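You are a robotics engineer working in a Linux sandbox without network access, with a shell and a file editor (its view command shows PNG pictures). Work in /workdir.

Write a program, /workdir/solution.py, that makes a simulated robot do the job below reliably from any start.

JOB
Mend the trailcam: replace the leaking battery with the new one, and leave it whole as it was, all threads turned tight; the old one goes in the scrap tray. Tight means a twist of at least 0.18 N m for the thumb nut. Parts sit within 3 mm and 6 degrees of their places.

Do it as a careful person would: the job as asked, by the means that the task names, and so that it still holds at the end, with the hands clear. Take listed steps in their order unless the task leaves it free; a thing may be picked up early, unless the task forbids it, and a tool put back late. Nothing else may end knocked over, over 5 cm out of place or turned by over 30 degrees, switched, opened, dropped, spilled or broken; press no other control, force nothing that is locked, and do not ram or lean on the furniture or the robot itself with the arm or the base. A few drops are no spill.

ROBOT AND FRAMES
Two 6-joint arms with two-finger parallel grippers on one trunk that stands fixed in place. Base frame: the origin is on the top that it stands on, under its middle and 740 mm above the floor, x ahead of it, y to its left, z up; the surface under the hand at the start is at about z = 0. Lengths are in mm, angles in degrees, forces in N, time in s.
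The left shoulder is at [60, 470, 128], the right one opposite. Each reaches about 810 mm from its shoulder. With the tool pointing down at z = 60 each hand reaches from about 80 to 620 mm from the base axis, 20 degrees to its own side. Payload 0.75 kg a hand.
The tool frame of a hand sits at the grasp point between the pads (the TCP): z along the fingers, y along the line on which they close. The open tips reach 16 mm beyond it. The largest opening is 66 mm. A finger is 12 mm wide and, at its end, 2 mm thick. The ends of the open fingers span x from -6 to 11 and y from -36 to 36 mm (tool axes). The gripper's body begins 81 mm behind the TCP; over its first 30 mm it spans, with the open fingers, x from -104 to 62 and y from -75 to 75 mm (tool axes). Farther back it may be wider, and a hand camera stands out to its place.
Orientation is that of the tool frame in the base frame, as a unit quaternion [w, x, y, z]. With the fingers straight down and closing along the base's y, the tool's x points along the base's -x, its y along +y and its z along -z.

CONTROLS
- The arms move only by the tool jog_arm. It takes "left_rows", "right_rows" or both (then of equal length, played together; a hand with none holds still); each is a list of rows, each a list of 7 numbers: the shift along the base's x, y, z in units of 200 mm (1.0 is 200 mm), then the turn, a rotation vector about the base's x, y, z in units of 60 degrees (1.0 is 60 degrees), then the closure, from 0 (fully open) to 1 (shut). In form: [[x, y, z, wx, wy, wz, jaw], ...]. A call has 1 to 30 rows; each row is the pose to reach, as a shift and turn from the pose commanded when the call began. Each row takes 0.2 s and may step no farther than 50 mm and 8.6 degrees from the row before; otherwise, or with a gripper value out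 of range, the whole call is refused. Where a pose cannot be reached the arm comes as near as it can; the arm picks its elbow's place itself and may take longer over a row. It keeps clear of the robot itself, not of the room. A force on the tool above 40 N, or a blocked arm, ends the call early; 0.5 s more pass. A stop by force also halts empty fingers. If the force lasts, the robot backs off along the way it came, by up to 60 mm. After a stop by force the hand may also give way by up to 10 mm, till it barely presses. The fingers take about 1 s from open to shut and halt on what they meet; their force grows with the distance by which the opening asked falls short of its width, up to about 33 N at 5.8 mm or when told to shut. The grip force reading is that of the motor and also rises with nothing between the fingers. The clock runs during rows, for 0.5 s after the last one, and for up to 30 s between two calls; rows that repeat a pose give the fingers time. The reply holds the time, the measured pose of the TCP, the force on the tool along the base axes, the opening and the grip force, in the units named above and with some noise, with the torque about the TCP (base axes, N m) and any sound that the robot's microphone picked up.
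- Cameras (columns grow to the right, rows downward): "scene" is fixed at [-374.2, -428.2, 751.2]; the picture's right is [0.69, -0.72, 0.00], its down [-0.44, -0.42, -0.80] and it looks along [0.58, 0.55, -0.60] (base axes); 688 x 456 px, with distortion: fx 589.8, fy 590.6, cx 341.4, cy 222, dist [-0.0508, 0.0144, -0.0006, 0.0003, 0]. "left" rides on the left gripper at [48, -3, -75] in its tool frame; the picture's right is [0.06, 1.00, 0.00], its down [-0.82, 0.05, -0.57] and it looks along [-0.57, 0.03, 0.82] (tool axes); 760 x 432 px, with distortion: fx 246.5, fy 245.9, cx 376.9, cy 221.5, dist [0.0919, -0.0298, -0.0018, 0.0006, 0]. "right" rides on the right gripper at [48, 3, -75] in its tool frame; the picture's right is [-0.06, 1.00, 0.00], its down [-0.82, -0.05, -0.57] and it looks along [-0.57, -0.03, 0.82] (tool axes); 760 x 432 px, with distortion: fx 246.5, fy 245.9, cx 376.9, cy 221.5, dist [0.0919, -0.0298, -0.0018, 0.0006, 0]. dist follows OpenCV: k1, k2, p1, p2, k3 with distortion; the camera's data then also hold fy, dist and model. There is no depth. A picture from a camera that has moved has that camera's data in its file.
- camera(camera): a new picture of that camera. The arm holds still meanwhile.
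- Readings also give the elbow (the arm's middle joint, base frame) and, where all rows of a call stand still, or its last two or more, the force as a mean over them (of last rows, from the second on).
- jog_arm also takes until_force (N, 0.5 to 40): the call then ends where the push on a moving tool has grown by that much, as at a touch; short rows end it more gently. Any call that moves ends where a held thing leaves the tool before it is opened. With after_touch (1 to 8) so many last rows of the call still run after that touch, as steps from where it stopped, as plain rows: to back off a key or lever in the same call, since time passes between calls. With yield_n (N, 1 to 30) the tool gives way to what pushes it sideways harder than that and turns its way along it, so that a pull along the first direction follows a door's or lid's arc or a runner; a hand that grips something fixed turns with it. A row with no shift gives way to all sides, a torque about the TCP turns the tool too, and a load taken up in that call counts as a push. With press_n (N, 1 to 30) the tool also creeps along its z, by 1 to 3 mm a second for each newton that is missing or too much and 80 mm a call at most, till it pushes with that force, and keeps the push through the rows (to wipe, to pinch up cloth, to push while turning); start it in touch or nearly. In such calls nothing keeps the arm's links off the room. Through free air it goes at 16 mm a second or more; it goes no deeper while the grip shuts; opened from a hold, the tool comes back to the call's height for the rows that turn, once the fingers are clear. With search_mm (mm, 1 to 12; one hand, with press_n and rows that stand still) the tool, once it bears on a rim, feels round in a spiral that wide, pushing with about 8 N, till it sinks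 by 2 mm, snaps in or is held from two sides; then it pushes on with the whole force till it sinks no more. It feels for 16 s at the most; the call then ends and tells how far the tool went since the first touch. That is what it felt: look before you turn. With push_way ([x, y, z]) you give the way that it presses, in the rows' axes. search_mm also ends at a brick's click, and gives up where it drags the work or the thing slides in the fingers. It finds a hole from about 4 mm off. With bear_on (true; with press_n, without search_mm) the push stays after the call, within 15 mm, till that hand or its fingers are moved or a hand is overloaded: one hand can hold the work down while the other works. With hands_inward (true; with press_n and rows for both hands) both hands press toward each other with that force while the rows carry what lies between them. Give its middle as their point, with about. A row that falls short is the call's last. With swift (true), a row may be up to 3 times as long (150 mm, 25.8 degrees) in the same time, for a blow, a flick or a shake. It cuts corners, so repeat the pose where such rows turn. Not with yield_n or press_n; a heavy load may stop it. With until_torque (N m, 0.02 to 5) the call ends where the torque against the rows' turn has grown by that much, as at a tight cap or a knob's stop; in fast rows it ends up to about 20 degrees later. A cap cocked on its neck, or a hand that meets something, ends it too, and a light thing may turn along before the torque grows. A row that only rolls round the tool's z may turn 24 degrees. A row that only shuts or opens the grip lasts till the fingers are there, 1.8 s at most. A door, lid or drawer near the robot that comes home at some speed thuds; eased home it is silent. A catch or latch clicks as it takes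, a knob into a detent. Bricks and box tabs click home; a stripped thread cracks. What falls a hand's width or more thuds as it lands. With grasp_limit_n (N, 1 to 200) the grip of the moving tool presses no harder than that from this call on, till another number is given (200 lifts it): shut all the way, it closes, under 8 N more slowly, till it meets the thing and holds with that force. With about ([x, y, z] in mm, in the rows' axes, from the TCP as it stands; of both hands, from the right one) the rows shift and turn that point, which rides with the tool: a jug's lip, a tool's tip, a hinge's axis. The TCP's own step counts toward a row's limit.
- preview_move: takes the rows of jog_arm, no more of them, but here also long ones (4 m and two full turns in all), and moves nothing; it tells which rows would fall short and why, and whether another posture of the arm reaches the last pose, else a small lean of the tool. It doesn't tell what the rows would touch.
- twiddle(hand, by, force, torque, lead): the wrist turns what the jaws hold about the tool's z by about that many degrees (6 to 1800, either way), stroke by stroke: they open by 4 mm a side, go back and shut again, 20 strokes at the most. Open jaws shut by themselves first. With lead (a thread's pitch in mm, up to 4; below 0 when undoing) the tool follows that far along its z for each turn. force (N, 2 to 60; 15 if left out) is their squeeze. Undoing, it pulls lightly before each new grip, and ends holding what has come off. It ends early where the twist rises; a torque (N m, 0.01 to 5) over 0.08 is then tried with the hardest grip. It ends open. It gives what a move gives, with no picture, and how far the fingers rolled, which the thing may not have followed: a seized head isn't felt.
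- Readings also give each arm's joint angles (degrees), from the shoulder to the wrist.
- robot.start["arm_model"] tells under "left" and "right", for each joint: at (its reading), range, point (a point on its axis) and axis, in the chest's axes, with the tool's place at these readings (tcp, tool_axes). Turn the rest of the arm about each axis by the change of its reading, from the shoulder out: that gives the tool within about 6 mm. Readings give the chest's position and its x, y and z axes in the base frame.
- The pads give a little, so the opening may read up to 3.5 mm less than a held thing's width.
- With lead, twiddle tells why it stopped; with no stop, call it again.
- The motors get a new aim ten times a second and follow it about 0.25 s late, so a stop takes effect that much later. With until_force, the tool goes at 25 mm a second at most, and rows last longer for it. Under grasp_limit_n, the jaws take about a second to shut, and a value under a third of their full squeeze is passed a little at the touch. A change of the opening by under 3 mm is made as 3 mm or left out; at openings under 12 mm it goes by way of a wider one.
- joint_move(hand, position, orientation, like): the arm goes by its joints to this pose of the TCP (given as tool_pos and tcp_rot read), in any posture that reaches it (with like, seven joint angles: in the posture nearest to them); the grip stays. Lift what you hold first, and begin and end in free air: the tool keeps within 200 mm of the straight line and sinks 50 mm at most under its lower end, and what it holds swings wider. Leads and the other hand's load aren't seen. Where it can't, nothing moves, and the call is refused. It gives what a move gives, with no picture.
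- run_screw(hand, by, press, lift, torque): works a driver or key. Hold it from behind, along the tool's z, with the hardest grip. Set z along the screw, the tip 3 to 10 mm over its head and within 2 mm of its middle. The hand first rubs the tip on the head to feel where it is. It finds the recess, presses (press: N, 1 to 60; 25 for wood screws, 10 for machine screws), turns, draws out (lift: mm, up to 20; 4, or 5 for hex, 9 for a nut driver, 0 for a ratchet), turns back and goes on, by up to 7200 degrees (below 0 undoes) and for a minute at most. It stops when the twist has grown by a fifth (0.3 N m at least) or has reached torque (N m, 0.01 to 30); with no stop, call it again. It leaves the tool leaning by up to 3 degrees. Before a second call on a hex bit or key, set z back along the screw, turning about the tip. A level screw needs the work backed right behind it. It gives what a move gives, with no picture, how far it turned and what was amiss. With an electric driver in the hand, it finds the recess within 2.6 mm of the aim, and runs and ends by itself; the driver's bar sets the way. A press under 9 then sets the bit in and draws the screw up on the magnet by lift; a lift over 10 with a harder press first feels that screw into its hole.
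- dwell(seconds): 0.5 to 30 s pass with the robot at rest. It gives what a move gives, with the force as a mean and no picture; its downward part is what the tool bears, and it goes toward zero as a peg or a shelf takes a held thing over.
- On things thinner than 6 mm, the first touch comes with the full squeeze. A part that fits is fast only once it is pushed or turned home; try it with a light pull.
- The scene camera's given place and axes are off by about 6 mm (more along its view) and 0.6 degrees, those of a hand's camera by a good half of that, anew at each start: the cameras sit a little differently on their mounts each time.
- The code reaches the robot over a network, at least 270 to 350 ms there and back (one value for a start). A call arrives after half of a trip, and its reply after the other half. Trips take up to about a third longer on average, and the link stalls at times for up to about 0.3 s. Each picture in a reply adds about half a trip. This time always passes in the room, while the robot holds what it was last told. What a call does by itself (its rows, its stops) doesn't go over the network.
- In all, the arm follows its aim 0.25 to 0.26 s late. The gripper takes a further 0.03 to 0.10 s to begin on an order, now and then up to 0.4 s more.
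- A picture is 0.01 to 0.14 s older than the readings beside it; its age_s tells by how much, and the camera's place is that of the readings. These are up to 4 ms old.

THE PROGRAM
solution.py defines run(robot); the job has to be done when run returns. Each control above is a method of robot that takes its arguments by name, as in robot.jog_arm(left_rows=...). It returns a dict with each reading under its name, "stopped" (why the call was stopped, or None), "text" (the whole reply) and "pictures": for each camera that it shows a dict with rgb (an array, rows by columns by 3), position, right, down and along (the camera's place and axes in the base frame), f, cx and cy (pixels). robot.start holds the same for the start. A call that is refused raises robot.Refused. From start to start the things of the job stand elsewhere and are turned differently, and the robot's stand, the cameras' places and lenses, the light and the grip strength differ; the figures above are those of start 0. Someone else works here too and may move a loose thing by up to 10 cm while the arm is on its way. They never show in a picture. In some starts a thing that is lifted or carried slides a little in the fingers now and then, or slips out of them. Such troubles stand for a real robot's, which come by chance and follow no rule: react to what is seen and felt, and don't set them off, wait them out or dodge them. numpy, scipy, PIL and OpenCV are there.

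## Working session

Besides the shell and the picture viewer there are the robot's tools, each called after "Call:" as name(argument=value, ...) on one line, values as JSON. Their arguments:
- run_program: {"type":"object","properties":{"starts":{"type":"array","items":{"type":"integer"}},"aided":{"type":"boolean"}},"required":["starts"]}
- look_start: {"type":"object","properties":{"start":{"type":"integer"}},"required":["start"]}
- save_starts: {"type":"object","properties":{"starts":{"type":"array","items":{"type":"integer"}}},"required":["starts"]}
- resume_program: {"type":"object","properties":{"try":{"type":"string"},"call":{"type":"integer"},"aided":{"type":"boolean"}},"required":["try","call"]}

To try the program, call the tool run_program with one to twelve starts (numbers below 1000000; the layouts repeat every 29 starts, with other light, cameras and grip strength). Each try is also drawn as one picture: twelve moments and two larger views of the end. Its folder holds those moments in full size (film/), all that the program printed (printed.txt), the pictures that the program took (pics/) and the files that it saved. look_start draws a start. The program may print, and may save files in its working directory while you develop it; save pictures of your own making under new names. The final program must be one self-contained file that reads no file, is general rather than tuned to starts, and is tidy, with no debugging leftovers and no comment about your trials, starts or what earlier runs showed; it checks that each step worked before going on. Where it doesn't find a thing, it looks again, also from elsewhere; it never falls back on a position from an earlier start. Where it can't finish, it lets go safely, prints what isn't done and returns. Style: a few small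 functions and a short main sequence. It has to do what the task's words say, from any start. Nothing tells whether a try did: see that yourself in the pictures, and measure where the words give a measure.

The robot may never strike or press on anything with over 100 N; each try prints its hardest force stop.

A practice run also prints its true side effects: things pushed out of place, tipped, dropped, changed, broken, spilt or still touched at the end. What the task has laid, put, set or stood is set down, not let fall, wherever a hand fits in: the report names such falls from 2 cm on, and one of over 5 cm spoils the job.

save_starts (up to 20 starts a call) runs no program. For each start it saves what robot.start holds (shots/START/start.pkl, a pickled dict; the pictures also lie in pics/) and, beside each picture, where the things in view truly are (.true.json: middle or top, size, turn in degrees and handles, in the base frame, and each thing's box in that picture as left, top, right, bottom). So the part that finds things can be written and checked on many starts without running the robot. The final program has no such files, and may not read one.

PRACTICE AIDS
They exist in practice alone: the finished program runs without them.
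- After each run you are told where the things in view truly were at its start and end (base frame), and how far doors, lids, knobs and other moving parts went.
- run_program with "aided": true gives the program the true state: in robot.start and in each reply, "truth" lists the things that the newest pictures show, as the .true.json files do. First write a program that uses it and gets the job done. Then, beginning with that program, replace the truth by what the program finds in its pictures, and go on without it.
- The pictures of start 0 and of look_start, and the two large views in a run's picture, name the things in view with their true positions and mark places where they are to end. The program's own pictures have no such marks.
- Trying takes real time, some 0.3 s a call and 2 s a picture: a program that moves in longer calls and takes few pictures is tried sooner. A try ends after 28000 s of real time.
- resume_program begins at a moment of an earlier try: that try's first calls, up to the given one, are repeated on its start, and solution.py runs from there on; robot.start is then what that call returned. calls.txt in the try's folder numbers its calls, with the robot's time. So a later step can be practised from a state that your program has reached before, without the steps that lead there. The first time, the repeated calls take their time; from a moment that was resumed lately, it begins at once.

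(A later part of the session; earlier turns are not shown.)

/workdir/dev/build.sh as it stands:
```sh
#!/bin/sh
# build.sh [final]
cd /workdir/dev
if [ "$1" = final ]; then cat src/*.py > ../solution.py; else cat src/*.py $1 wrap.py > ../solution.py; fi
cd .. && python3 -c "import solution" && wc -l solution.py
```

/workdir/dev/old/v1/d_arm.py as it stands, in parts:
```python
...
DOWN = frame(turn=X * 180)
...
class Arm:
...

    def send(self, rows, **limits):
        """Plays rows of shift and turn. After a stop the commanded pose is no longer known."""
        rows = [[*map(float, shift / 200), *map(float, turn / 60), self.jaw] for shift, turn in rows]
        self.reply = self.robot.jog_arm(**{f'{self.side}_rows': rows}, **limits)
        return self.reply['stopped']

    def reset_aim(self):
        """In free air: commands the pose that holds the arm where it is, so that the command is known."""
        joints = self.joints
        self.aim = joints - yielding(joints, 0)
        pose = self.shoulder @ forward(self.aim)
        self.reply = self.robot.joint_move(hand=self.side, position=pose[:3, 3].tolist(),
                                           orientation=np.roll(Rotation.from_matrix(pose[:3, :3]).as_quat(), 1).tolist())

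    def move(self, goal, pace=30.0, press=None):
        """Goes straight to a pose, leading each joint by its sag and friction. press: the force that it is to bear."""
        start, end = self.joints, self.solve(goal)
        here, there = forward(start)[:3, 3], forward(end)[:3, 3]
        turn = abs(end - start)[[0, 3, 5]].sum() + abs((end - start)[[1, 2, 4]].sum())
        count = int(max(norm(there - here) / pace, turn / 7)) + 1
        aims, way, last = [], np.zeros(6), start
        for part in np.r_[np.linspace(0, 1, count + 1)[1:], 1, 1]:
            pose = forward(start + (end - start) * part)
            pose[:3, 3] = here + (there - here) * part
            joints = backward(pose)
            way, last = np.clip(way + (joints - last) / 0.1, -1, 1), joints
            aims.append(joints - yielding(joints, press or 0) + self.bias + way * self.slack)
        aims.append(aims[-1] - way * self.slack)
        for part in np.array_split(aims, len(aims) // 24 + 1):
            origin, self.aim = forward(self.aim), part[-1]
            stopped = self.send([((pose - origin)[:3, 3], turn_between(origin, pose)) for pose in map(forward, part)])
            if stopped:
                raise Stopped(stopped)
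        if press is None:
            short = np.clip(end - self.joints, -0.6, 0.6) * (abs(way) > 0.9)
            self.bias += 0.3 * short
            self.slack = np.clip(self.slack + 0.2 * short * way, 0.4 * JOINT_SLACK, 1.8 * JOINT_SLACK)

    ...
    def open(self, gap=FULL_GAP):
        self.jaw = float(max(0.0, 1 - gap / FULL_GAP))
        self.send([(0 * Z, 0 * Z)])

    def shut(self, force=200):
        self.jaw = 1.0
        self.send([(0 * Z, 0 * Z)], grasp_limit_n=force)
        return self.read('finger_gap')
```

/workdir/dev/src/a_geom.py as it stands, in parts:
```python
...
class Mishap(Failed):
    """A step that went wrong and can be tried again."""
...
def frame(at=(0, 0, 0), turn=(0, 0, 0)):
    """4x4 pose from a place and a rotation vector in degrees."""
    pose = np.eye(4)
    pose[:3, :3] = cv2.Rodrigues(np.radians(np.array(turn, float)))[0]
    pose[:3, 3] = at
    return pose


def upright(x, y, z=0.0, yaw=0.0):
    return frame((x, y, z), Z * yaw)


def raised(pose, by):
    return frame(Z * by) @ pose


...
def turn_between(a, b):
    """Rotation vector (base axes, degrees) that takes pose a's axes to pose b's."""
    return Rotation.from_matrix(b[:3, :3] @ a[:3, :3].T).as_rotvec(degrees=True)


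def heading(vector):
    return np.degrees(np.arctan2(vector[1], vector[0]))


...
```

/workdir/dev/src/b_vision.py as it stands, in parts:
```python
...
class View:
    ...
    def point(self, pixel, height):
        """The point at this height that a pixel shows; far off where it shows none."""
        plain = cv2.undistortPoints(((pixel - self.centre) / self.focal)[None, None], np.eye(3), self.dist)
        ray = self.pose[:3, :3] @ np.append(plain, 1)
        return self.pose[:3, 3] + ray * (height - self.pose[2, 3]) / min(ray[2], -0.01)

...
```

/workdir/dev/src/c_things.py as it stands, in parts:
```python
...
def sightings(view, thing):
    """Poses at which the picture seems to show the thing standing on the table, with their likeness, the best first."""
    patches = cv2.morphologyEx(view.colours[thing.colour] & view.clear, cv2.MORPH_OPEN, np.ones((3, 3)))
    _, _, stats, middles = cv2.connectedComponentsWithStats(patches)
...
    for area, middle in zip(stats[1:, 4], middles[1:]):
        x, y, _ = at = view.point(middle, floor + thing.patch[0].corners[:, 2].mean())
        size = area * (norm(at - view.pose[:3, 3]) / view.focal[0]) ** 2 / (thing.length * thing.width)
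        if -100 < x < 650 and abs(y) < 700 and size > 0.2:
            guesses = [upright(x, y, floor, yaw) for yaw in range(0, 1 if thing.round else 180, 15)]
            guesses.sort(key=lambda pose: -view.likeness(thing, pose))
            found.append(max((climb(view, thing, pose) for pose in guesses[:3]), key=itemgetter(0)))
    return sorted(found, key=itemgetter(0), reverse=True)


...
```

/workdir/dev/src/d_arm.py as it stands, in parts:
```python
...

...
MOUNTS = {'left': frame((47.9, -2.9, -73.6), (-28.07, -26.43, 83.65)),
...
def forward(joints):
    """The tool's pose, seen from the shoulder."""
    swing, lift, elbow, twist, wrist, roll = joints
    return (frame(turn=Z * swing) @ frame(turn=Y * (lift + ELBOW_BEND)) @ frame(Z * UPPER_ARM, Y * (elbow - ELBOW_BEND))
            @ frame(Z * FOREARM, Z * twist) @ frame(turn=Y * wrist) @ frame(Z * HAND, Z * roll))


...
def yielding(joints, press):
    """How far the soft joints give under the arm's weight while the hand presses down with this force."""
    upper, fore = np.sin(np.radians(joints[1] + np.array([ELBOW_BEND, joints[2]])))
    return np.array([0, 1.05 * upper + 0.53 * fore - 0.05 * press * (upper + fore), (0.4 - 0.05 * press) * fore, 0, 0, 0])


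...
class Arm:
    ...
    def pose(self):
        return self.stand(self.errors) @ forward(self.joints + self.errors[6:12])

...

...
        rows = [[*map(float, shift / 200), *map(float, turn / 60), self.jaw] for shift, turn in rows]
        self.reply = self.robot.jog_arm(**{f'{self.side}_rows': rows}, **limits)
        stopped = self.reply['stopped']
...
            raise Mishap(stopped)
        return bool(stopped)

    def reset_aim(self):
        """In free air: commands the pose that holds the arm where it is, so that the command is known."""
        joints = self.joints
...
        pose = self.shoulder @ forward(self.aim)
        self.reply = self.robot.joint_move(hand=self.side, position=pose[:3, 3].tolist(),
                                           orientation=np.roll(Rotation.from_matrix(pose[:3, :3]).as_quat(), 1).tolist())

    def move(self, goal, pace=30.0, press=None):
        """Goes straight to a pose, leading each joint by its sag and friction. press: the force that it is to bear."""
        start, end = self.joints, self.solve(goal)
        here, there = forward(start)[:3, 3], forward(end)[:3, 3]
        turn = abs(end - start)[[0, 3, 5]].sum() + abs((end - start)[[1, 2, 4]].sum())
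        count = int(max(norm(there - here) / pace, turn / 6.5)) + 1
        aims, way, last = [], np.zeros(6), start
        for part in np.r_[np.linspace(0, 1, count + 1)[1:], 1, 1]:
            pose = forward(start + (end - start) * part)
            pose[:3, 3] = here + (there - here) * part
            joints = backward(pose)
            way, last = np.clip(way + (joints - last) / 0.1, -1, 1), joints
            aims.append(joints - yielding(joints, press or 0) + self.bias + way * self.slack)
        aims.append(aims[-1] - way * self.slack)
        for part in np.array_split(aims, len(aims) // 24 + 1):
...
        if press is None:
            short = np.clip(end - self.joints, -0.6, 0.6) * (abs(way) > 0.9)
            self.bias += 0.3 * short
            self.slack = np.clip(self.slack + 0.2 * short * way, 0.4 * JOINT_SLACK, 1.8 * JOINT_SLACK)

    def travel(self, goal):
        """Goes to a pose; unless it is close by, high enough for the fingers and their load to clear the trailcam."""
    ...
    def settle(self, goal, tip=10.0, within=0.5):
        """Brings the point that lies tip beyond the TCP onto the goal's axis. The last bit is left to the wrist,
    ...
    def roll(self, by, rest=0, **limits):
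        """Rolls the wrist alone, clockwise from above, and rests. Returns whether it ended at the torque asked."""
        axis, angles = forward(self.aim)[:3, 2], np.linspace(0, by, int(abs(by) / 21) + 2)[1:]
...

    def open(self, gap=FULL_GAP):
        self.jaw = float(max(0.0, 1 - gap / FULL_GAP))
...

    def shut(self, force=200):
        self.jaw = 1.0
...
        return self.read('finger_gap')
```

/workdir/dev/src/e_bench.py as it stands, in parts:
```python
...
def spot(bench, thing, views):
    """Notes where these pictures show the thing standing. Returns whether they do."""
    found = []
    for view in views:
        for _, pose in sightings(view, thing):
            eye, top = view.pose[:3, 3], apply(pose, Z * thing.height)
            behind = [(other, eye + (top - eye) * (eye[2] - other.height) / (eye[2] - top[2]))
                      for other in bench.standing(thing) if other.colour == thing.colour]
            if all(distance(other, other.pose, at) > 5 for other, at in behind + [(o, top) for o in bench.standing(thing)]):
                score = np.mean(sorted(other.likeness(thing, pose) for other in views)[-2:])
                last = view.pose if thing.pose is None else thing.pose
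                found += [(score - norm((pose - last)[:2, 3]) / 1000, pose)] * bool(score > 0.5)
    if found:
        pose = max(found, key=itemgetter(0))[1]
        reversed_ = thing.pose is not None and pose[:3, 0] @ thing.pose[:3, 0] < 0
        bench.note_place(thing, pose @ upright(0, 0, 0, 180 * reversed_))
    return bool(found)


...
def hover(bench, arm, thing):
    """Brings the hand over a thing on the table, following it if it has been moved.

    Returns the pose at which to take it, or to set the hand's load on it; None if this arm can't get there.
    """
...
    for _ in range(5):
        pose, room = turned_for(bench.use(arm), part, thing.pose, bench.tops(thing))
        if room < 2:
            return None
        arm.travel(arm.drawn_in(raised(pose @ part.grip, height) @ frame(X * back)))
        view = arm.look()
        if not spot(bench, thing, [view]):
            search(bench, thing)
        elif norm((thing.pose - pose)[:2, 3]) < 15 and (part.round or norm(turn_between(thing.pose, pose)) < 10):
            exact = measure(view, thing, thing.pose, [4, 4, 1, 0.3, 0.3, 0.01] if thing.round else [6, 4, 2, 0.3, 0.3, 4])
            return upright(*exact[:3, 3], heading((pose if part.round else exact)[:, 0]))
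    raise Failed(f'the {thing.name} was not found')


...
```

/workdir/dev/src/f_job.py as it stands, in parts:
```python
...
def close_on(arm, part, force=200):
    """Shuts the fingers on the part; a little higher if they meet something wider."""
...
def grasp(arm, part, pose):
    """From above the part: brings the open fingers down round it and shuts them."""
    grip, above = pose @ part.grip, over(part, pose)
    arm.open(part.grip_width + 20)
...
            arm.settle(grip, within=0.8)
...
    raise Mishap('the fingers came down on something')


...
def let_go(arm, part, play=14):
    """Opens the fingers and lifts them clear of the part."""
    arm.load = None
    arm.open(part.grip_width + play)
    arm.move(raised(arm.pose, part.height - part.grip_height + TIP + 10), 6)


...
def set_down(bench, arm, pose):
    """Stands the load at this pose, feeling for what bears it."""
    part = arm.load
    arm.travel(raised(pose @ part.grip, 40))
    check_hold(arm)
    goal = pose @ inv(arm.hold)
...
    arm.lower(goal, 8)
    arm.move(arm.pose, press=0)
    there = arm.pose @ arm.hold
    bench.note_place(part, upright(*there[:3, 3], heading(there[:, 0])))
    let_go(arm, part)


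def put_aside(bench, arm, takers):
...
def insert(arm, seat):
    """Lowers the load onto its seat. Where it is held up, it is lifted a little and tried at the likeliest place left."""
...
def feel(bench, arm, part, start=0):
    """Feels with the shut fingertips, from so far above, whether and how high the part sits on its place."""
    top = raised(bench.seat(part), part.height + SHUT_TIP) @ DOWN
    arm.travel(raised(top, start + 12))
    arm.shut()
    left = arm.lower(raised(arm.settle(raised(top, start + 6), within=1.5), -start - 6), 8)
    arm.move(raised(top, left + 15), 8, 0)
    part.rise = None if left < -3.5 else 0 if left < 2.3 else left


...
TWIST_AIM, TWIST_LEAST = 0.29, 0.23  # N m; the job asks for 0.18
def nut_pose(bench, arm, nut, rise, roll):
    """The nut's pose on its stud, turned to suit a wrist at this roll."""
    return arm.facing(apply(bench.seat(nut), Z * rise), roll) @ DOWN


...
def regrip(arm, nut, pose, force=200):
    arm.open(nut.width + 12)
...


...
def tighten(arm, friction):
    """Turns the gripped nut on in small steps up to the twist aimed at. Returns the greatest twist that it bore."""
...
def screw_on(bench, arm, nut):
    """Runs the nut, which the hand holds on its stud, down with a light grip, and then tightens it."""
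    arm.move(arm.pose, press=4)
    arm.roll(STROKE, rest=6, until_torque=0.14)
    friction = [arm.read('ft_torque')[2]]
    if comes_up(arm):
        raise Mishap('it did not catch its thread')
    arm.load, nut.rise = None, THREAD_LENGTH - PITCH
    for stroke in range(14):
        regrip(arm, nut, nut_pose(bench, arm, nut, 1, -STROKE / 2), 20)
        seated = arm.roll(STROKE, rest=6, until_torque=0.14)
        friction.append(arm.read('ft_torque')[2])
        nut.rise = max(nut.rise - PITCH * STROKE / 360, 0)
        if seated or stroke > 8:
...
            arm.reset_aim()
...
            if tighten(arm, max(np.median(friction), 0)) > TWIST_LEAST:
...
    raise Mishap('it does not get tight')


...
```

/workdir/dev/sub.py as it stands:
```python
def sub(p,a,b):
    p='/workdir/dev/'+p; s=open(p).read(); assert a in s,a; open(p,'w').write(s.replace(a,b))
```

```bash
cd /workdir/dev; cat > /tmp/e1.py <<'EOF'
import sys; sys.path.insert(0,'/workdir/dev')
from sub import sub
A='src/d_arm.py'; B='src/e_bench.py'; J='src/f_job.py'; C='src/c_things.py'
sub(A,"UPPER_ARM, ELBOW_BEND, FOREARM, HAND, TIP, FULL_GAP = 305.85, 11.227, 300.0, 199.7, 16.5, 66.0",
"UPPER_ARM, ELBOW_BEND, FOREARM, HAND = 305.85, 11.227, 300.0, 199.7\nTIP, SHUT_TIP, FULL_GAP = 16.5, 18.7, 66.0")
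sub(A,'''    def send(self, rows, **limits):
        """Plays rows of shift and turn. Returns whether they ended at the torque asked."""''','''    def send(self, rows, aim, **limits):
        """Plays rows of shift and turn that lead to this aim. Returns whether they ended at the torque asked."""''')
sub(A,'''        if stopped:
            self.aim = self.joints
            if 'torque' not in stopped:
                raise Mishap(stopped)
''','''        self.aim = self.joints if stopped else aim
        if stopped and 'torque' not in stopped:
            raise Mishap(stopped)
''')
sub(A,"        self.aim = joints - yielding(joints, 0)\n","        self.aim, self.bias = joints - yielding(joints, 0), np.zeros(6)\n")
sub(A,"turn / 7)) + 1","turn / 6.5)) + 1")
sub(A,'''            origin, self.aim = forward(self.aim), part[-1]
            self.send([((pose - origin)[:3, 3], turn_between(origin, pose)) for pose in map(forward, part)])''','''            origin = forward(self.aim)
            self.send([((pose - origin)[:3, 3], turn_between(origin, pose)) for pose in map(forward, part)], part[-1])''')
sub(A,'''        self.aim[5] += by
        return self.send([(0 * Z, axis * angle) for angle in [*angles, *[by] * rest]], **limits)''','''        rows = [(0 * Z, axis * angle) for angle in [*angles, *[by] * rest]]
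        return self.send(rows, self.aim + (0, 0, 0, 0, 0, by), **limits)''')
sub(A,"self.send([(0 * Z, 0 * Z)])","self.send([(0 * Z, 0 * Z)], self.aim)")
sub(A,"self.send([(0 * Z, 0 * Z)], grasp_limit_n=force)","self.send([(0 * Z, 0 * Z)], self.aim, grasp_limit_n=force)")
sub(C,'''    found = []
    for area, middle''','''    floor, found = 0 if thing.pose is None else thing.pose[2, 3], []
    for area, middle''')
sub(C,"view.point(middle, thing.patch[0].corners[:, 2].mean())","view.point(middle, floor + thing.patch[0].corners[:, 2].mean())")
sub(C,"upright(x, y, 0, yaw)","upright(x, y, floor, yaw)")
sub(B,'''    part = arm.load or thing
''','''    part, height, back = (arm.load, 170, -10) if arm.load else (thing, 100, 20)
''')
sub(B,"raised(pose @ part.grip, 100) @ frame(X * 20)","raised(pose @ part.grip, height) @ frame(X * back)")
sub(J,'''    arm.move(raised(arm.settle(above, within=0.8), (grip - above)[2, 3]), 6)
    if (arm.pose - grip)[2, 3] > 5.5:
        raise Mishap('the fingers came down on something')
    arm.settle(grip, within=0.8)
    close_on(arm, part)
''','''    goal = raised(arm.settle(above, within=1.2), (grip - above)[2, 3])
    for _ in range(2):
        arm.move(goal, 6)
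        if (arm.pose - grip)[2, 3] < 5.5:
            arm.settle(grip, within=0.8)
            return close_on(arm, part)
    raise Mishap('the fingers came down on something')
''')
sub(J,"upright(*there[:2, 3], 0, heading(there[:, 0]))","upright(*there[:3, 3], heading(there[:, 0]))")
sub(J,"arm.move(raised(goal, 9), 8)","arm.move(raised(goal, 12), 8)")
sub(J,"part.height + TIP) @ DOWN\n    arm.travel(raised(top","part.height + SHUT_TIP) @ DOWN\n    arm.travel(raised(top")
sub(J,'''            arm.move(arm.pose, press=0)
            regrip(arm, nut, nut_pose(bench, arm, nut, 1, -60))
            if tighten(arm, max(np.median(friction), 0)) > TWIST_LEAST:
                let_go(arm, nut)
                return arm.reset_aim()
''','''            let_go(arm, nut, 20)
            arm.reset_aim()
            grasp(arm, nut, nut_pose(bench, arm, nut, 1, -60))
            if tighten(arm, max(np.median(friction), 0)) > TWIST_LEAST:
                return let_go(arm, nut)
''')
EOF
python3 /tmp/e1.py && ./build.sh
```

```text
1229 solution.py
```

Call:
run_program(starts=[0,6,9,10,11,12,13,14], aided=true)

```text
start 0: the program ran to its end; ended at 1475 s after 698 calls; force stops 0; side effects: none; picture: runs/014_start0/film.png
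truly, at the start (base frame, mm): new battery middle [149.0, -170.0, 25.0], turned -37.0 degrees; top cover middle [140.0, -30.0, 145.0], turned -90.0 degrees; thumb nut middle [140.0, 26.0, 174.0], turned -90.0 degrees; thumb nut middle [140.0, -86.0, 174.0], turned -90.0 degrees; leaflet middle [450.0, 368.0, 133.0], turned -103.0 degrees
truly, at the end (base frame, mm): battery middle [140.0, 0.0, 122.0], turned -90.0 degrees; battery middle [140.0, -60.0, 122.0], turned -90.0 degrees; contact bar middle [140.0, -30.0, 153.0], turned -90.0 degrees; top cover middle [139.0, -30.0, 145.0], turned -90.0 degrees; thumb nut middle [140.0, 26.0, 174.0], turned 136.0 degrees; thumb nut middle [140.0, -86.0, 174.0], turned 129.0 degrees; leaking battery middle [109.0, 152.0, 29.0], turned 159.0 degrees; cam scrap top [108.0, 152.0, 4.0], turned -53.0 degrees; leaflet middle [450.0, 368.0, 133.0], turned -103.0 degrees; scrap tray middle [108.0, 152.0, 13.0], turned -53.0 degrees
The trailcam is mended.

start 6: the program ran to its end; ended at 702 s after 331 calls; force stops 0; side effects: none; picture: runs/014_start6/film.png
truly, at the start (base frame, mm): new battery middle [316.0, -9.0, 25.0], turned 40.0 degrees; top cover middle [240.0, 70.0, 145.0], turned -90.0 degrees; thumb nut middle [240.0, 126.0, 174.0], turned -90.0 degrees; thumb nut middle [240.0, 14.0, 174.0], turned -90.0 degrees; cam scrap top [307.0, 236.0, 4.0], turned -80.0 degrees; scrap tray middle [307.0, 236.0, 13.0], turned -80.0 degrees; mug middle [598.0, -443.0, 48.0], turned -60.0 degrees; leaflet middle [539.0, 476.0, 133.0], turned -92.0 degrees
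truly, at the end (base frame, mm): battery middle [240.0, 100.0, 122.0], turned -90.0 degrees; battery middle [240.0, 40.0, 122.0], turned -90.0 degrees; new battery middle [316.0, -9.0, 25.0], turned 40.0 degrees; contact bar middle [48.0, 238.0, 6.0], turned 1.0 degrees; top cover middle [309.0, 435.0, 20.0], turned -89.0 degrees; thumb nut middle [73.0, 167.0, 9.0], turned -31.0 degrees; thumb nut middle [167.0, 266.0, 9.0], turned 10.0 degrees; leaking battery middle [308.0, 236.0, 29.0], turned -49.0 degrees; cam scrap top [308.0, 235.0, 4.0], turned -80.0 degrees; leaflet middle [539.0, 476.0, 133.0], turned -92.0 degrees; scrap tray middle [308.0, 235.0, 13.0], turned -80.0 degrees; mug middle [598.0, -443.0, 48.0], turned -60.0 degrees
fit new battery: the pictures of the trailcam disagree
Stopped, as no hand can get at the new battery. Not done: fit new battery, fit contact bar, fit cover, fit thumb nut, fit thumb nut

start 9: the program ran to its end; ended at 772 s after 371 calls; force stops 0; side effects: none; picture: runs/014_start9/film.png
truly, at the start (base frame, mm): new battery middle [-2.0, -174.0, 25.0], turned -57.0 degrees; top cover middle [190.0, 20.0, 145.0], turned -90.0 degrees; thumb nut middle [190.0, 76.0, 174.0], turned -90.0 degrees; thumb nut middle [190.0, -36.0, 174.0], turned -90.0 degrees; cam scrap top [174.0, 285.0, 4.0], turned -78.0 degrees; scrap tray middle [174.0, 285.0, 13.0], turned -78.0 degrees; mug middle [548.0, -493.0, 48.0], turned -60.0 degrees; leaflet middle [474.0, 413.0, 133.0], turned -105.0 degrees
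truly, at the end (base frame, mm): battery middle [190.0, 50.0, 122.0], turned -90.0 degrees; battery middle [190.0, -10.0, 122.0], turned -90.0 degrees; new battery middle [164.0, -193.0, 25.0], turned -82.0 degrees; contact bar middle [378.0, 45.0, 6.0], turned -120.0 degrees; top cover middle [282.0, 522.0, 20.0], turned 90.0 degrees; thumb nut middle [43.0, 187.0, 9.0], turned -17.0 degrees; thumb nut middle [330.0, 92.0, 9.0], turned 13.0 degrees; leaking battery middle [174.0, 285.0, 29.0], turned -58.0 degrees; cam scrap top [174.0, 284.0, 4.0], turned -78.0 degrees; leaflet middle [474.0, 413.0, 133.0], turned -105.0 degrees; scrap tray middle [174.0, 284.0, 13.0], turned -78.0 degrees; mug middle [548.0, -493.0, 48.0], turned -60.0 degrees
Stopped, as there is no free place for the new battery. Not done: fit new battery, fit contact bar, fit cover, fit thumb nut, fit thumb nut

start 10: the program ran to its end; ended at 681 s after 317 calls; force stops 0; side effects: none; picture: runs/014_start10/film.png
truly, at the start (base frame, mm): new battery middle [128.0, 62.0, 25.0], turned -74.0 degrees; top cover middle [290.0, 120.0, 145.0], turned -90.0 degrees; thumb nut middle [290.0, 176.0, 174.0], turned -90.0 degrees; thumb nut middle [290.0, 64.0, 174.0], turned -90.0 degrees; cam scrap top [257.0, 343.0, 4.0], turned -101.0 degrees; scrap tray middle [257.0, 343.0, 13.0], turned -101.0 degrees; leaflet middle [522.0, 446.0, 133.0], turned -102.0 degrees
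truly, at the end (base frame, mm): battery middle [290.0, 150.0, 122.0], turned -90.0 degrees; battery middle [290.0, 90.0, 122.0], turned -90.0 degrees; new battery middle [36.0, 88.0, 25.0], turned -70.0 degrees; contact bar middle [53.0, 142.0, 6.0], turned -29.0 degrees; top cover middle [282.0, 549.0, 20.0], turned 90.0 degrees; thumb nut middle [123.0, 168.0, 9.0], turned -25.0 degrees; thumb nut middle [74.0, 240.0, 9.0], turned -33.0 degrees; leaking battery middle [260.0, 343.0, 29.0], turned -20.0 degrees; cam scrap top [259.0, 342.0, 4.0], turned -101.0 degrees; scrap tray middle [259.0, 342.0, 13.0], turned -101.0 degrees; leaflet middle [522.0, 446.0, 133.0], turned -102.0 degrees
fit new battery: it has been moved
Stopped, as no hand can get at the new battery. Not done: fit new battery, fit contact bar, fit cover, fit thumb nut, fit thumb nut

start 11: the program ran to its end; ended at 1354 s after 664 calls; force stops 0; side effects: none; picture: runs/014_start11/film.png
truly, at the start (base frame, mm): new battery middle [129.0, 106.0, 25.0], turned -96.0 degrees; top cover middle [290.0, 120.0, 145.0], turned -90.0 degrees; thumb nut middle [290.0, 176.0, 174.0], turned -90.0 degrees; thumb nut middle [290.0, 64.0, 174.0], turned -90.0 degrees; cam scrap top [215.0, 258.0, 4.0], turned 3.0 degrees; leaflet middle [625.0, 394.0, 133.0], turned -83.0 degrees; scrap tray middle [215.0, 258.0, 13.0], turned 3.0 degrees
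truly, at the end (base frame, mm): top cover middle [290.0, 120.0, 145.0], turned -90.0 degrees; thumb nut middle [290.0, 176.0, 174.0], turned 123.0 degrees; thumb nut middle [290.0, 64.0, 174.0], turned 121.0 degrees; leaking battery middle [214.0, 257.0, 29.0], turned 144.0 degrees; cam scrap top [215.0, 258.0, 4.0], turned 3.0 degrees; scrap tray middle [215.0, 258.0, 13.0], turned 3.0 degrees; leaflet middle [625.0, 394.0, 133.0], turned -83.0 degrees
The trailcam is mended.

start 12: the program ran to its end; ended at 1353 s after 644 calls; force stops 0; side effects: none; picture: runs/014_start12/film.png
truly, at the start (base frame, mm): new battery middle [167.0, 245.0, 25.0], turned -82.0 degrees; top cover middle [240.0, 120.0, 145.0], turned -90.0 degrees; thumb nut middle [240.0, 176.0, 174.0], turned -90.0 degrees; thumb nut middle [240.0, 64.0, 174.0], turned -90.0 degrees; cam scrap top [76.0, 162.0, 4.0], turned 67.0 degrees; mug middle [598.0, -393.0, 48.0], turned -60.0 degrees; leaflet middle [568.0, 461.0, 133.0], turned -78.0 degrees; scrap tray middle [76.0, 162.0, 13.0], turned 67.0 degrees
truly, at the end (base frame, mm): top cover middle [241.0, 121.0, 145.0], turned -90.0 degrees; thumb nut middle [240.0, 176.0, 174.0], turned 117.0 degrees; thumb nut middle [240.0, 64.0, 174.0], turned 138.0 degrees; leaking battery middle [78.0, 161.0, 29.0], turned -93.0 degrees; cam scrap top [77.0, 161.0, 4.0], turned 67.0 degrees; leaflet middle [568.0, 461.0, 133.0], turned -78.0 degrees; mug middle [598.0, -393.0, 48.0], turned -60.0 degrees
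The trailcam is mended.

start 13: the program ran to its end; ended at 1152 s after 555 calls; force stops 1, the hardest at 40 N; side effects: none; picture: runs/014_start13/film.png
truly, at the start (base frame, mm): new battery middle [242.0, 32.0, 25.0], turned 63.0 degrees; top cover middle [140.0, 70.0, 145.0], turned -90.0 degrees; thumb nut middle [140.0, 126.0, 174.0], turned -90.0 degrees; thumb nut middle [140.0, 14.0, 174.0], turned -90.0 degrees; cam scrap top [14.0, 304.0, 4.0], turned -98.0 degrees; leaflet middle [391.0, 383.0, 133.0], turned -96.0 degrees; mug middle [498.0, -443.0, 48.0], turned -60.0 degrees
truly, at the end (base frame, mm): battery middle [140.0, 100.0, 122.0], turned -90.0 degrees; battery middle [140.0, 40.0, 122.0], turned -90.0 degrees; new battery middle [140.0, 69.0, 122.0], turned 16.0 degrees; contact bar middle [140.0, 70.0, 153.0], turned -90.0 degrees; top cover middle [235.0, 691.0, 20.0], turned 60.0 degrees; thumb nut middle [190.0, 259.0, 9.0], turned -107.0 degrees; thumb nut middle [309.0, 92.0, 9.0], turned -26.0 degrees; leaking battery middle [12.0, 303.0, 29.0], turned -89.0 degrees; cam scrap top [14.0, 303.0, 4.0], turned -98.0 degrees; leaflet middle [391.0, 383.0, 133.0], turned -96.0 degrees; mug middle [498.0, -443.0, 48.0], turned -60.0 degrees; scrap tray middle [14.0, 303.0, 13.0], turned -98.0 degrees
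fit new battery: it has been moved
fit contact bar: stopped in row 1 (left hand): the force on the tool passed its limit at 40 N (the readings are from after the stop); the commanded pose is now the measured one
Stopped, as no hand can get at the cover. Not done: fit cover, fit thumb nut, fit thumb nut

start 14: the program ran to its end; ended at 1380 s after 656 calls; force stops 0; side effects: none; picture: runs/014_start14/film.png
truly, at the start (base frame, mm): new battery middle [271.0, 184.0, 25.0], turned -102.0 degrees; top cover middle [140.0, 70.0, 145.0], turned -90.0 degrees; thumb nut middle [140.0, 126.0, 174.0], turned -90.0 degrees; thumb nut middle [140.0, 14.0, 174.0], turned -90.0 degrees; cam scrap top [177.0, 230.0, 4.0], turned 64.0 degrees; leaflet middle [432.0, 361.0, 133.0], turned -92.0 degrees; mug middle [498.0, -443.0, 48.0], turned -60.0 degrees; scrap tray middle [177.0, 230.0, 13.0], turned 64.0 degrees
truly, at the end (base frame, mm): top cover middle [141.0, 71.0, 145.0], turned -90.0 degrees; thumb nut middle [140.0, 126.0, 174.0], turned 110.0 degrees; thumb nut middle [140.0, 14.0, 174.0], turned 137.0 degrees; leaking battery middle [178.0, 227.0, 29.0], turned 54.0 degrees; leaflet middle [432.0, 361.0, 133.0], turned -92.0 degrees; mug middle [498.0, -443.0, 48.0], turned -60.0 degrees; scrap tray middle [177.0, 230.0, 13.0], turned 64.0 degrees
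The trailcam is mended.
```

```bash
cd /workdir/dev; python3 slides.py '014_*' | cut -c1-190; cd ../runs; for s in 6 9 10 13; do echo == $s; grep -n "PRINT\|# survey\|# hover\|# spot\|cpu\|# likeness" 014_start$s/out.txt | cut -c1-210; done
```

```text
014_start0
   253 remove/take/lift/move slide new battery [  0.    0.1 -38.6] tilt 0->0 z 211.4
   254 remove/put_aside/set_down/travel/move slide new battery [  0.1   0.1 -10.3] tilt 0->0 z 221.7
   256 remove/put_aside/set_down/travel/move slide new battery [ -0.6  -2.7 158.2] tilt 0->0 z 63.1
   309 scrap/hover/travel/move slide leaking battery [-0.9 -2.1 -4.6] tilt 0->0 z 207.0
   346 fit/insert/travel/move slide new battery [-0.9  0.2 -3.2] tilt 0->0 z 253.7
014_start10
   227 remove/take/lift/move slide new battery [ -1.    0.4 -38. ] tilt 0->0 z 208.6
   228 remove/put_aside/set_down/travel/move slide new battery [ 0.5 -0.3 -6.9] tilt 0->0 z 215.5
   277 fit/take/pick_up/travel/move moved new battery [128.  62.  25.] (seen 275) -> [36. 88. 25.] tilt 0
014_start11
   215 remove/put_aside/set_down/travel/move slide top cover [ 4.5  1.  -6.8] tilt 0->0 z 221.7
   245 remove/put_aside/set_down/travel/move slide new battery [-0.2  0.1 -9.9] tilt 0->0 z 211.3
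   247 remove/put_aside/set_down/travel/move slide thumb nut [  1.5  -1.3 157.8] tilt 0->0 z 57.9
   438 fit/insert/lower/move slide contact bar [0.7 0.  4.1] tilt 0->0 z 166.0
014_start12
   230 remove/take/lift/move slide new battery [ -0.8   0.  -39. ] tilt 0->0 z 209.3
   231 remove/put_aside/set_down/travel/move slide new battery [-0.1 -0.1 -7.6] tilt 0->0 z 216.9
   233 remove/put_aside/set_down/travel/move slide thumb nut [  1.5   1.6 154.2] tilt 0->0 z 59.8
014_start13
   224 remove/take/lift/move slide new battery [ -0.3   1.4 -36.6] tilt 0->0 z 205.5
   225 remove/put_aside/set_down/travel/move slide new battery [ -0.1   0.3 -11.3] tilt 0->0 z 216.8
   227 remove/put_aside/set_down/travel/move slide thumb nut [-11.   16.5  28.2] tilt 0->0 z 190.8
   228 remove/put_aside/set_down/travel/move slide thumb nut [  2.6  -1.6 134.3] tilt 0->0 z 56.5
   279 fit/take/pick_up/travel/move moved new battery [242.  32.  25.] (seen 277) -> [212. -57.  25.] tilt 0
   354 take/pick_up/grasp/close_on/shut STOP stopped in row 1 (left hand): the force on the tool passed its limit at 40 N (the readings
014_start14
   221 remove/put_aside/set_down/travel/move slide new battery [-0.2 -0.5 -9.4] tilt 0->0 z 213.4
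   223 remove/put_aside/set_down/travel/move slide thumb nut [-7.5 11.8 17.4] tilt 0->0 z 199.0
   224 remove/put_aside/set_down/travel/move slide thumb nut [ -0.6  -0.2 140.3] tilt 0->0 z 58.7
   404 fit/insert/lower/move moved top cover [140.  72. 160.] (seen 403) -> [140.  70. 154.] tilt 0
014_start6
   220 remove/take/lift/move slide new battery [ -0.3  -0.3 -36.7] tilt 0->0 z 208.1
   221 remove/put_aside/set_down/travel/move slide new battery [  0.2  -0.6 -11.6] tilt 0->0 z 219.7
   224 remove/put_aside/set_down/travel/move slide thumb nut [  2.8   0.7 157.4] tilt 0->0 z 61.7
014_start9
   258 remove/take/lift/move slide thumb nut [  0.2  -0.7 -37.5] tilt 0->0 z 208.4
   259 remove/put_aside/set_down/travel/move slide thumb nut [ 0.2 -1.3 -7.4] tilt 0->0 z 215.8
   260 remove/put_aside/set_down/travel/move slide thumb nut [-185.3  -33.5    4.8] tilt 0->0 z 211.0
   261 remove/put_aside/set_down/travel/move slide thumb nut [-4.   8.8  4.1] tilt 0->0 z 206.9
   262 remove/put_aside/set_down/travel/move slide thumb nut [  3.2   0.  143. ] tilt 0->0 z 63.9
== 6
92:      # spot scrap tray True [302.1 227.5   0. ] yaw 100.0 z [0. 0. 1.]
104:      # spot new battery True [307.8 -16.8   0. ] yaw 0.0 z [0. 0. 1.]
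105:      # survey left [232.2  63.1   0. ] yaw 88.9 z [0. 0. 1.] [ 0.    0.    3.08  0.73 -0.46  0.    0.01 -0.22  0.26 -3.82 -0.7   0.84  0.12 -0.15  0.16  0.06  0.27  0.01]
584:      # spot scrap tray True [303.2 228.8   0. ] yaw 100.0 z [0. 0. 1.]
586:      # hover left scrap tray [304.  229.1  -7. ] yaw 130.0 z [0. 0. 1.]
623:      # spot scrap tray True [304.7 228.    0. ] yaw 99.0 z [0. 0. 1.]
625:      # hover left new battery None
705:PRINT fit new battery: the pictures of the trailcam disagree
716:      # hover left new battery None
789:      # survey right [232.2  63.1   0. ] yaw 88.9 z [0. 0. 1.] [-19.05  -5.16   3.07  -0.01   0.64  -1.48  -0.27  -0.73   0.07   2.2   -0.57  -0.19   0.38   0.03  -0.23  -0.26  -0.14  -0.  ]
791:      # hover right new battery None
792:PRINT Stopped, as no hand can get at the new battery. Not done: fit new battery, fit contact bar, fit cover, fit thumb nut, fit thumb nut
799:cpu 9.6
== 9
91:      # spot scrap tray True [175.1 284.3   0. ] yaw 102.0 z [0. 0. 1.]
103:      # spot new battery True [  -2.2 -175.3    0. ] yaw 0.0 z [0. 0. 1.]
104:      # survey left [190.8  18.8   0. ] yaw 89.8 z [0. 0. 1.] [ 0.    0.    2.46  0.69 -0.01  0.    0.01 -0.59 -0.03 -0.66 -0.8   1.68 -0.04 -0.07 -0.01 -0.06  0.19  0.03]
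666:      # spot scrap tray True [175.8 283.6   0. ] yaw 101.0 z [0. 0. 1.]
668:      # hover left scrap tray [176.5 284.2  -6.6] yaw 122.0 z [0. 0. 1.]
702:      # spot scrap tray True [177.2 282.    0. ] yaw 102.0 z [0. 0. 1.]
704:      # hover left new battery None
776:      # survey right [190.8  18.8   0. ] yaw 89.8 z [0. 0. 1.] [-12.9    2.52   2.55  -0.69   0.13   0.14  -0.08  -0.22  -0.41  -2.17  -2.9    0.95   0.4   -0.05  -0.17  -0.29   0.11   0.02]
785:      # spot new battery True [  -3.2 -174.2    0. ] yaw 0.0 z [0. 0. 1.]
787:      # hover right new battery [  -2.8 -174.2   -0. ] yaw -80.0 z [0. 0. 1.]
791:      # likeness new battery 0.89
816:PRINT Stopped, as there is no free place for the new battery. Not done: fit new battery, fit contact bar, fit cover, fit thumb nut, fit thumb nut
869:cpu 8.7
== 10
92:      # spot scrap tray True [253.2 343.5   0. ] yaw 78.0 z [0. 0. 1.]
104:      # spot new battery True [116.9  63.6   0. ] yaw 0.0 z [0. 0. 1.]
105:      # survey left [281.4 117.6   0. ] yaw 89.0 z [0. 0. 1.] [ 0.    0.   -3.83  0.95  0.42 -0.   -0.72 -1.2  -0.89 -0.53  1.69 -5.52  0.38 -0.19  0.34  0.03 -0.04 -0.09]
594:      # spot scrap tray True [252.5 341.2   0. ] yaw 78.0 z [0. 0. 1.]
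596:      # hover left scrap tray [254.6 340.2  -0.9] yaw 158.0 z [0. 0. 1.]
639:      # spot scrap tray True [256.  339.1   0. ] yaw 78.0 z [0. 0. 1.]
649:      # spot new battery True [118.5  58.4   0. ] yaw 0.0 z [0. 0. 1.]
651:      # hover left new battery [118.9  59.7  -0.6] yaw 100.0 z [0. 0. 1.]
656:      # likeness new battery 0.00
657:PRINT fit new battery: it has been moved
667:      # spot new battery True [26.7 87.   0. ] yaw 0.0 z [0. 0. 1.]
668:      # hover left new battery None
741:      # survey right [281.4 117.6   0. ] yaw 89.0 z [0. 0. 1.] [-13.26  -0.29   4.9   -0.03   0.41  -1.5   -0.24  -0.08  -0.03   1.93   2.11   2.85   0.48   0.11  -0.14  -0.22  -0.06   0.04]
743:      # hover right new battery None
744:PRINT Stopped, as no hand can get at the new battery. Not done: fit new battery, fit contact bar, fit cover, fit thumb nut, fit thumb nut
751:cpu 7.5
== 13
92:      # spot scrap tray True [ 14.1 304.5   0. ] yaw 83.0 z [0. 0. 1.]
104:      # spot new battery True [239.7  32.3   0. ] yaw 0.0 z [0. 0. 1.]
105:      # survey left [138.3  69.1   0. ] yaw 89.7 z [0. 0. 1.] [ 0.    0.    1.79  0.55 -0.14 -0.   -0.13 -0.36 -0.19 -0.06  0.27 -0.06 -0.   -0.23  0.12 -0.36  0.2  -0.  ]
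600:      # spot scrap tray True [ 12.4 304.    0. ] yaw 81.0 z [0. 0. 1.]
602:      # hover left scrap tray [ 12.6 304.2  -7.5] yaw 83.0 z [0. 0. 1.]
636:      # spot scrap tray True [ 12.2 303.4   0. ] yaw 81.0 z [0. 0. 1.]
646:      # spot new battery True [241.6  31.3   0. ] yaw 0.0 z [0. 0. 1.]
648:      # hover left new battery [240.4  31.5  -0.6] yaw 180.0 z [0. 0. 1.]
653:      # likeness new battery 0.00
654:PRINT fit new battery: it has been moved
664:      # spot new battery True [211.1 -58.7   0. ] yaw 0.0 z [0. 0. 1.]
675:      # spot new battery True [210.5 -59.3   0. ] yaw 0.0 z [0. 0. 1.]
677:      # hover left new battery [210.7 -58.3  -0.6] yaw 130.0 z [0. 0. 1.]
681:      # likeness new battery 0.85
821:      # spot contact bar True [357.   19.1   2. ] yaw 30.0 z [0. 0. 1.]
823:      # hover left contact bar [359.5  20.6   0.7] yaw 30.0 z [0. 0. 1.]
827:      # likeness contact bar 0.96
841:PRINT fit contact bar: stopped in row 1 (left hand): the force on the tool passed its limit at 40 N (the readings are from after the stop); the commanded pose is now the measured one
851:      # spot contact bar True [357.6  18.6   2. ] yaw 29.5 z [0. 0. 1.]
853:      # hover left contact bar [359.5  20.3   0.2] yaw 29.4 z [0. 0. 1.]
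857:      # likeness contact bar 0.95
1231:      # spot cover False [236.8 693.7   5.3] yaw -120.1 z [0. 0. 1.]
1255:      # spot cover True [527.7 444.4   5.3] yaw -114.0 z [0. 0. 1.]
1256:      # hover left cover None
1331:      # survey right [138.3  69.1   0. ] yaw 89.7 z [0. 0. 1.] [-5.23  0.52  4.49 -0.92 -0.27  0.18 -0.02  0.05 -0.12 -1.84  0.19 -1.28  0.26  0.15 -0.15  0.    0.15 -0.02]
1333:      # hover right cover None
1334:PRINT Stopped, as no hand can get at the cover. Not done: fit cover, fit thumb nut, fit thumb nut
1341:cpu 10.2
```

```bash
cd /workdir/runs; grep -h -B3 "# feel" 014_*/out.txt | grep "lower left\|# feel" | paste - - | awk '{print $4,$7,$8}' | sort -k2 | tr '\n' ';'; echo; grep -h "# tighten" 014_*/out.txt | tr -s ' ' | tr '\n' ';'; echo; n=$(grep -n "passed its limit" 014_start13/out.txt | head -1 | cut -d: -f1); sed -n "$((n-32)),$((n+22))p" 014_start13/out.txt | cut -c1-200; cat ../dev/bare.py
```

```text
battery # feel;bar # lower;bar # lower;battery # lower;nut # lower;nut # lower;-0.1 contact bar;-1.0 contact bar;-0.1 cover rise;-0.2 cover rise;-1.0 cover rise;rise lower left;-0.1 new battery;-0.1 new battery;-1.1 new battery;-0.2 thumb nut;-0.4 thumb nut;0.4 thumb nut;0.6 thumb nut;0.6 thumb nut;0.7 thumb nut;
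 # tighten twist 0.32 friction 0.06; # tighten twist 0.30 friction 0.06; # tighten twist 0.30 friction 0.04; # tighten twist 0.30 friction 0.04; # tighten twist 0.30 friction 0.03; # tighten twist 0.32 friction 0.03; # tighten twist 0.32 friction 0.03; # tighten twist 0.34 friction 0.04;
340 fit/feel/move t=732.7 l p=[140.1, 68.4, 177.5] j7=-11.6 F=[0.3, -4.0, 0.3] Tz=-0.02 gap=0.0/26.0 
      # move to [138.3  69.1 180.3] err [ 0.5 -0.9 -1.1] dq [ 0.1   0.14  0.02 -0.14 -0.28  0.05] press 0
      # feel new battery rise 0
341 fit/take/pick_up/open t=734.6 l p=[140.1, 69.9, 177.8] j7=-11.4 F=[1.7, -1.4, -0.6] Tz=-0.01 gap=65.9/0.0 
342 take/pick_up/hover/travel/move t=736.5 l p=[139.9, 70.0, 209.0] j7=-11.4 F=[-1.8, 7.9, -5.5] Tz=-0.01 gap=65.9/0.0 
      # move to [138.8  69.7 211.5] err [-0.3  0.1 -0.8] dq [-0.03  0.15 -0.05 -0.03  0.15 -0.02] press None
343 take/pick_up/hover/travel/move t=741.4 l p=[365.9, 43.3, 212.2] j7=-95.5 F=[-9.4, 13.4, -6.9] Tz=-0.06 gap=65.9/0.1 
      # move to [364.9  43.2 211.5] err [-1.  -0.6  3.4] dq [-0.16  0.42 -1.45  0.08  0.98 -0.2 ] press None
344 take/pick_up/hover/travel/move t=743.0 l p=[375.3, 29.4, 191.7] j7=-95.5 F=[-12.4, 17.3, -7.2] Tz=-0.02 gap=65.9/0.0 
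      # move to [374.4  30.  187.5] err [-1.  -1.3  6.8] dq [-0.1   0.12 -1.58 -0.17  0.77 -0.33] press None
345 take/pick_up/hover/travel/move t=745.1 l p=[375.0, 30.1, 119.1] j7=-96.0 F=[-3.2, 4.5, -4.0] Tz=0.01 gap=65.9/0.1 
      # move to [374.4  30.  124.7] err [-0.7 -0.5 -2.9] dq [-0.07  0.26  0.08 -0.05 -0.09  0.21] press None
346 fit/take/pick_up/hover/look PICTURE left
      # sightings contact bar 0.93 [357.  19.] 30
      # spot contact bar True [357.   19.1   2. ] yaw 30.0 z [0. 0. 1.]
      # fit share 0.96 n 192 x [ 2.97  0.01 -1.31  0.   -0.02 -0.04]
      # hover left contact bar [359.5  20.6   0.7] yaw 30.0 z [0. 0. 1.]
347 fit/take/pick_up/travel/move t=747.8 l p=[360.9, 19.2, 41.7] j7=-94.1 F=[5.8, -10.0, 1.0] Tz=-0.01 gap=65.9/0.1 
      # move to [359.5  20.6  41.7] err [ 0.6 -1.8  2.6] dq [ 0.01 -0.28  0.02 -0.16 -0.43  0.16] press None
348 fit/take/pick_up/look PICTURE left
      # likeness contact bar 0.96
349 fit/take/pick_up/grasp/open t=749.8 l p=[361.1, 19.5, 41.6] j7=-94.1 F=[5.5, -7.3, -0.2] Tz=0.05 gap=34.0/0.1 
350 take/pick_up/grasp/settle/move t=751.5 l p=[360.0, 21.4, 36.7] j7=-93.8 F=[-2.1, 3.8, -0.6] Tz=0.01 gap=34.0/0.1 
      # move to [359.5  20.6  36.7] err [-0.2  0.4  2.6] dq [-0.02 -0.3   0.05  0.07  0.21 -0.15] press None
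351 take/pick_up/grasp/settle/move t=753.2 l p=[359.9, 20.1, 33.8] j7=-94.1 F=[5.1, -6.6, -0.5] Tz=0.01 gap=34.0/0.0 
      # move to [359.5  20.6  36.7] err [-0.3 -0.9 -0.3] dq [-0.04 -0.04  0.13 -0.11 -0.31  0.1 ] press None
      # settle bias [-0.04  0.01  0.28 -0.05 -0.24 -0.01] slack [0.21 0.85 0.18 0.16 0.12 0.22]
352 fit/take/pick_up/grasp/move t=755.3 l p=[360.3, 20.5, 21.2] j7=-94.1 F=[0.2, -1.1, -0.9] Tz=0.03 gap=34.0/0.0 
      # move to [359.5  20.6  23.4] err [ 0.2 -0.4  0.4] dq [ 0.02  0.01 -0.1  -0.07 -0.    0.15] press None
353 take/pick_up/grasp/settle/move t=757.0 l p=[359.8, 20.9, 21.2] j7=-94.0 F=[2.3, -3.5, -0.3] Tz=0.07 gap=34.0/0.1 
      # move to [359.5  20.6  23.4] err [-0.3 -0.   0.4] dq [-0.02 -0.06  0.04 -0.04  0.02 -0.01] press None
      # settle bias [-0.04  0.01  0.31 -0.03 -0.24 -0.06] slack [0.21 0.85 0.2  0.17 0.12 0.25]
354 take/pick_up/grasp/close_on/shut t=758.4 l p=[360.3, 20.6, 23.1] j7=-94.1 F=[-1.8, 2.3, -0.6] Tz=0.02 gap=12.9/33.1 {'stopped': 'stopped in row 1 (left hand): the force on the tool passed its limi
      T ('contact bar', '[358.0, 20.0, 7.0]', -150.0, 0)
PRINT fit contact bar: stopped in row 1 (left hand): the force on the tool passed its limit at 40 N (the readings are from after the stop); the commanded pose is now the measured one
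355 recover/open t=759.6 l p=[360.6, 20.7, 23.1] j7=-94.1 F=[2.8, -4.0, 1.6] Tz=0.05 gap=17.8/0.2 {'stops so far': '1, the hardest at 40 N'}
356 recover/move t=764.1 l p=[361.9, 18.9, 90.2] j7=-94.1 F=[-2.2, 3.2, -3.6] Tz=0.03 gap=17.8/0.1 {'stops so far': '1, the hardest at 40 N'}
      # move to [360.   20.4  85.6] err [ 0.8 -2.   7.1] dq [ 0.01 -0.62 -0.24 -0.12 -0.19  0.03] press 0
357 recover/reset_aim t=765.2 l p=[362.2, 18.1, 90.3] j7=-94.1 F=[7.4, -12.0, 1.9] Tz=0.01 gap=17.8/0.1 {'stops so far': '1, the hardest at 40 N'}
358 fit/take/pick_up/open t=766.8 l p=[361.7, 18.9, 90.2] j7=-94.1 F=[5.7, -7.1, 0.4] Tz=0.01 gap=65.9/0.0 {'stops so far': '1, the hardest at 40 N'}
359 take/pick_up/hover/travel/move t=768.7 l p=[377.1, 30.3, 121.5] j7=-95.8 F=[9.0, -10.0, 2.3] Tz=-0.03 gap=65.9/0.1 {'stops so far': '1, the hardest at 40 N'}
      # move to [374.3  29.1 124.7] err [ 1.5  0.6 -0.5] dq [ 0.19 -0.01  0.1  -0.07 -0.21  0.14] press None
360 fit/take/pick_up/hover/look PICTURE left
      # sightings contact bar 0.93 [358.  19.] 29
      # spot contact bar True [357.6  18.6   2. ] yaw 29.5 z [0. 0. 1.]
      # fit share 0.92 n 192 x [ 2.49  0.56 -1.74  0.   -0.03 -0.11]
      # hover left contact bar [359.5  20.3   0.2] yaw 29.4 z [0. 0. 1.]
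361 fit/take/pick_up/travel/move t=771.4 l p=[361.0, 20.1, 40.3] j7=-94.6 F=[5.8, -8.5, 0.5] Tz=0.01 gap=65.9/0.1 {'stops so far': '1, the hardest at 40 N'}
      # move to [359.5  20.3  41.2] err [ 0.7 -0.6  1.6] dq [-0.02 -0.03 -0.26  0.15  0.1  -0.04] press None
362 fit/take/pick_up/look PICTURE left
      # likeness contact bar 0.95
363 fit/take/pick_up/grasp/open t=773.5 l p=[360.6, 20.0, 40.2] j7=-94.6 F=[5.7, -9.1, 0.7] Tz=-0.03 gap=34.0/0.0 {'stops so far': '1, the hardest at 40 N'}
364 take/pick_up/grasp/settle/move t=775.2 l p=[360.3, 20.9, 35.0] j7=-94.6 F=[-0.8, 1.8, -2.0] Tz=0.01 gap=34.0/0.1 {'stops so far': '1, the hardest at 40 N'}
      # move to [359.5  20.3  36.2] err [0.1 0.2 1.3] dq [-0.04 -0.18  0.08  0.19  0.03 -0.07] press None
365 take/pick_up/grasp/settle/move t=776.8 l p=[360.2, 20.8, 34.5] j7=-94.6 F=[-1.7, 2.1, -1.8] Tz=0.0 gap=34.0/0.0 {'stops so far': '1, the hardest at 40 N'}
from see import *
ims=[]
for run in sys.argv[1:]:
    E=load(run); bare=np.zeros(len(Bench.CELLS),bool)
    last=[e for e in E.values() if 'survey' not in e['tag'] and e['cal']][0]
    class R: start={}
    arm=Arm(R,'left'); arm.errors,arm.mount=last['cal'][2],last['cal'][4]
    for e in E.values():
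        if 'survey' in e['tag'] and e['cal']:
            v=view(e); v.pose=arm.camera(arm.errors,v.joints); bare|=v.shows('table',Bench.CELLS)
    im=np.uint8(bare).reshape(Bench.GRID.shape[:2]).T[::-1,::-1]*200
    im=cv2.cvtColor(cv2.resize(im,None,fx=2.5,fy=2.5,interpolation=0),8)
    for r in(220,450,550): cv2.circle(im,(int((600-470)/2.4),int((700-60)/2.4)),int(r/2.4),(255,0,0))
    cv2.putText(im,run,(300,20),0,.6,(0,0,255),2); ims.append(im)
sheet(ims,3)
```

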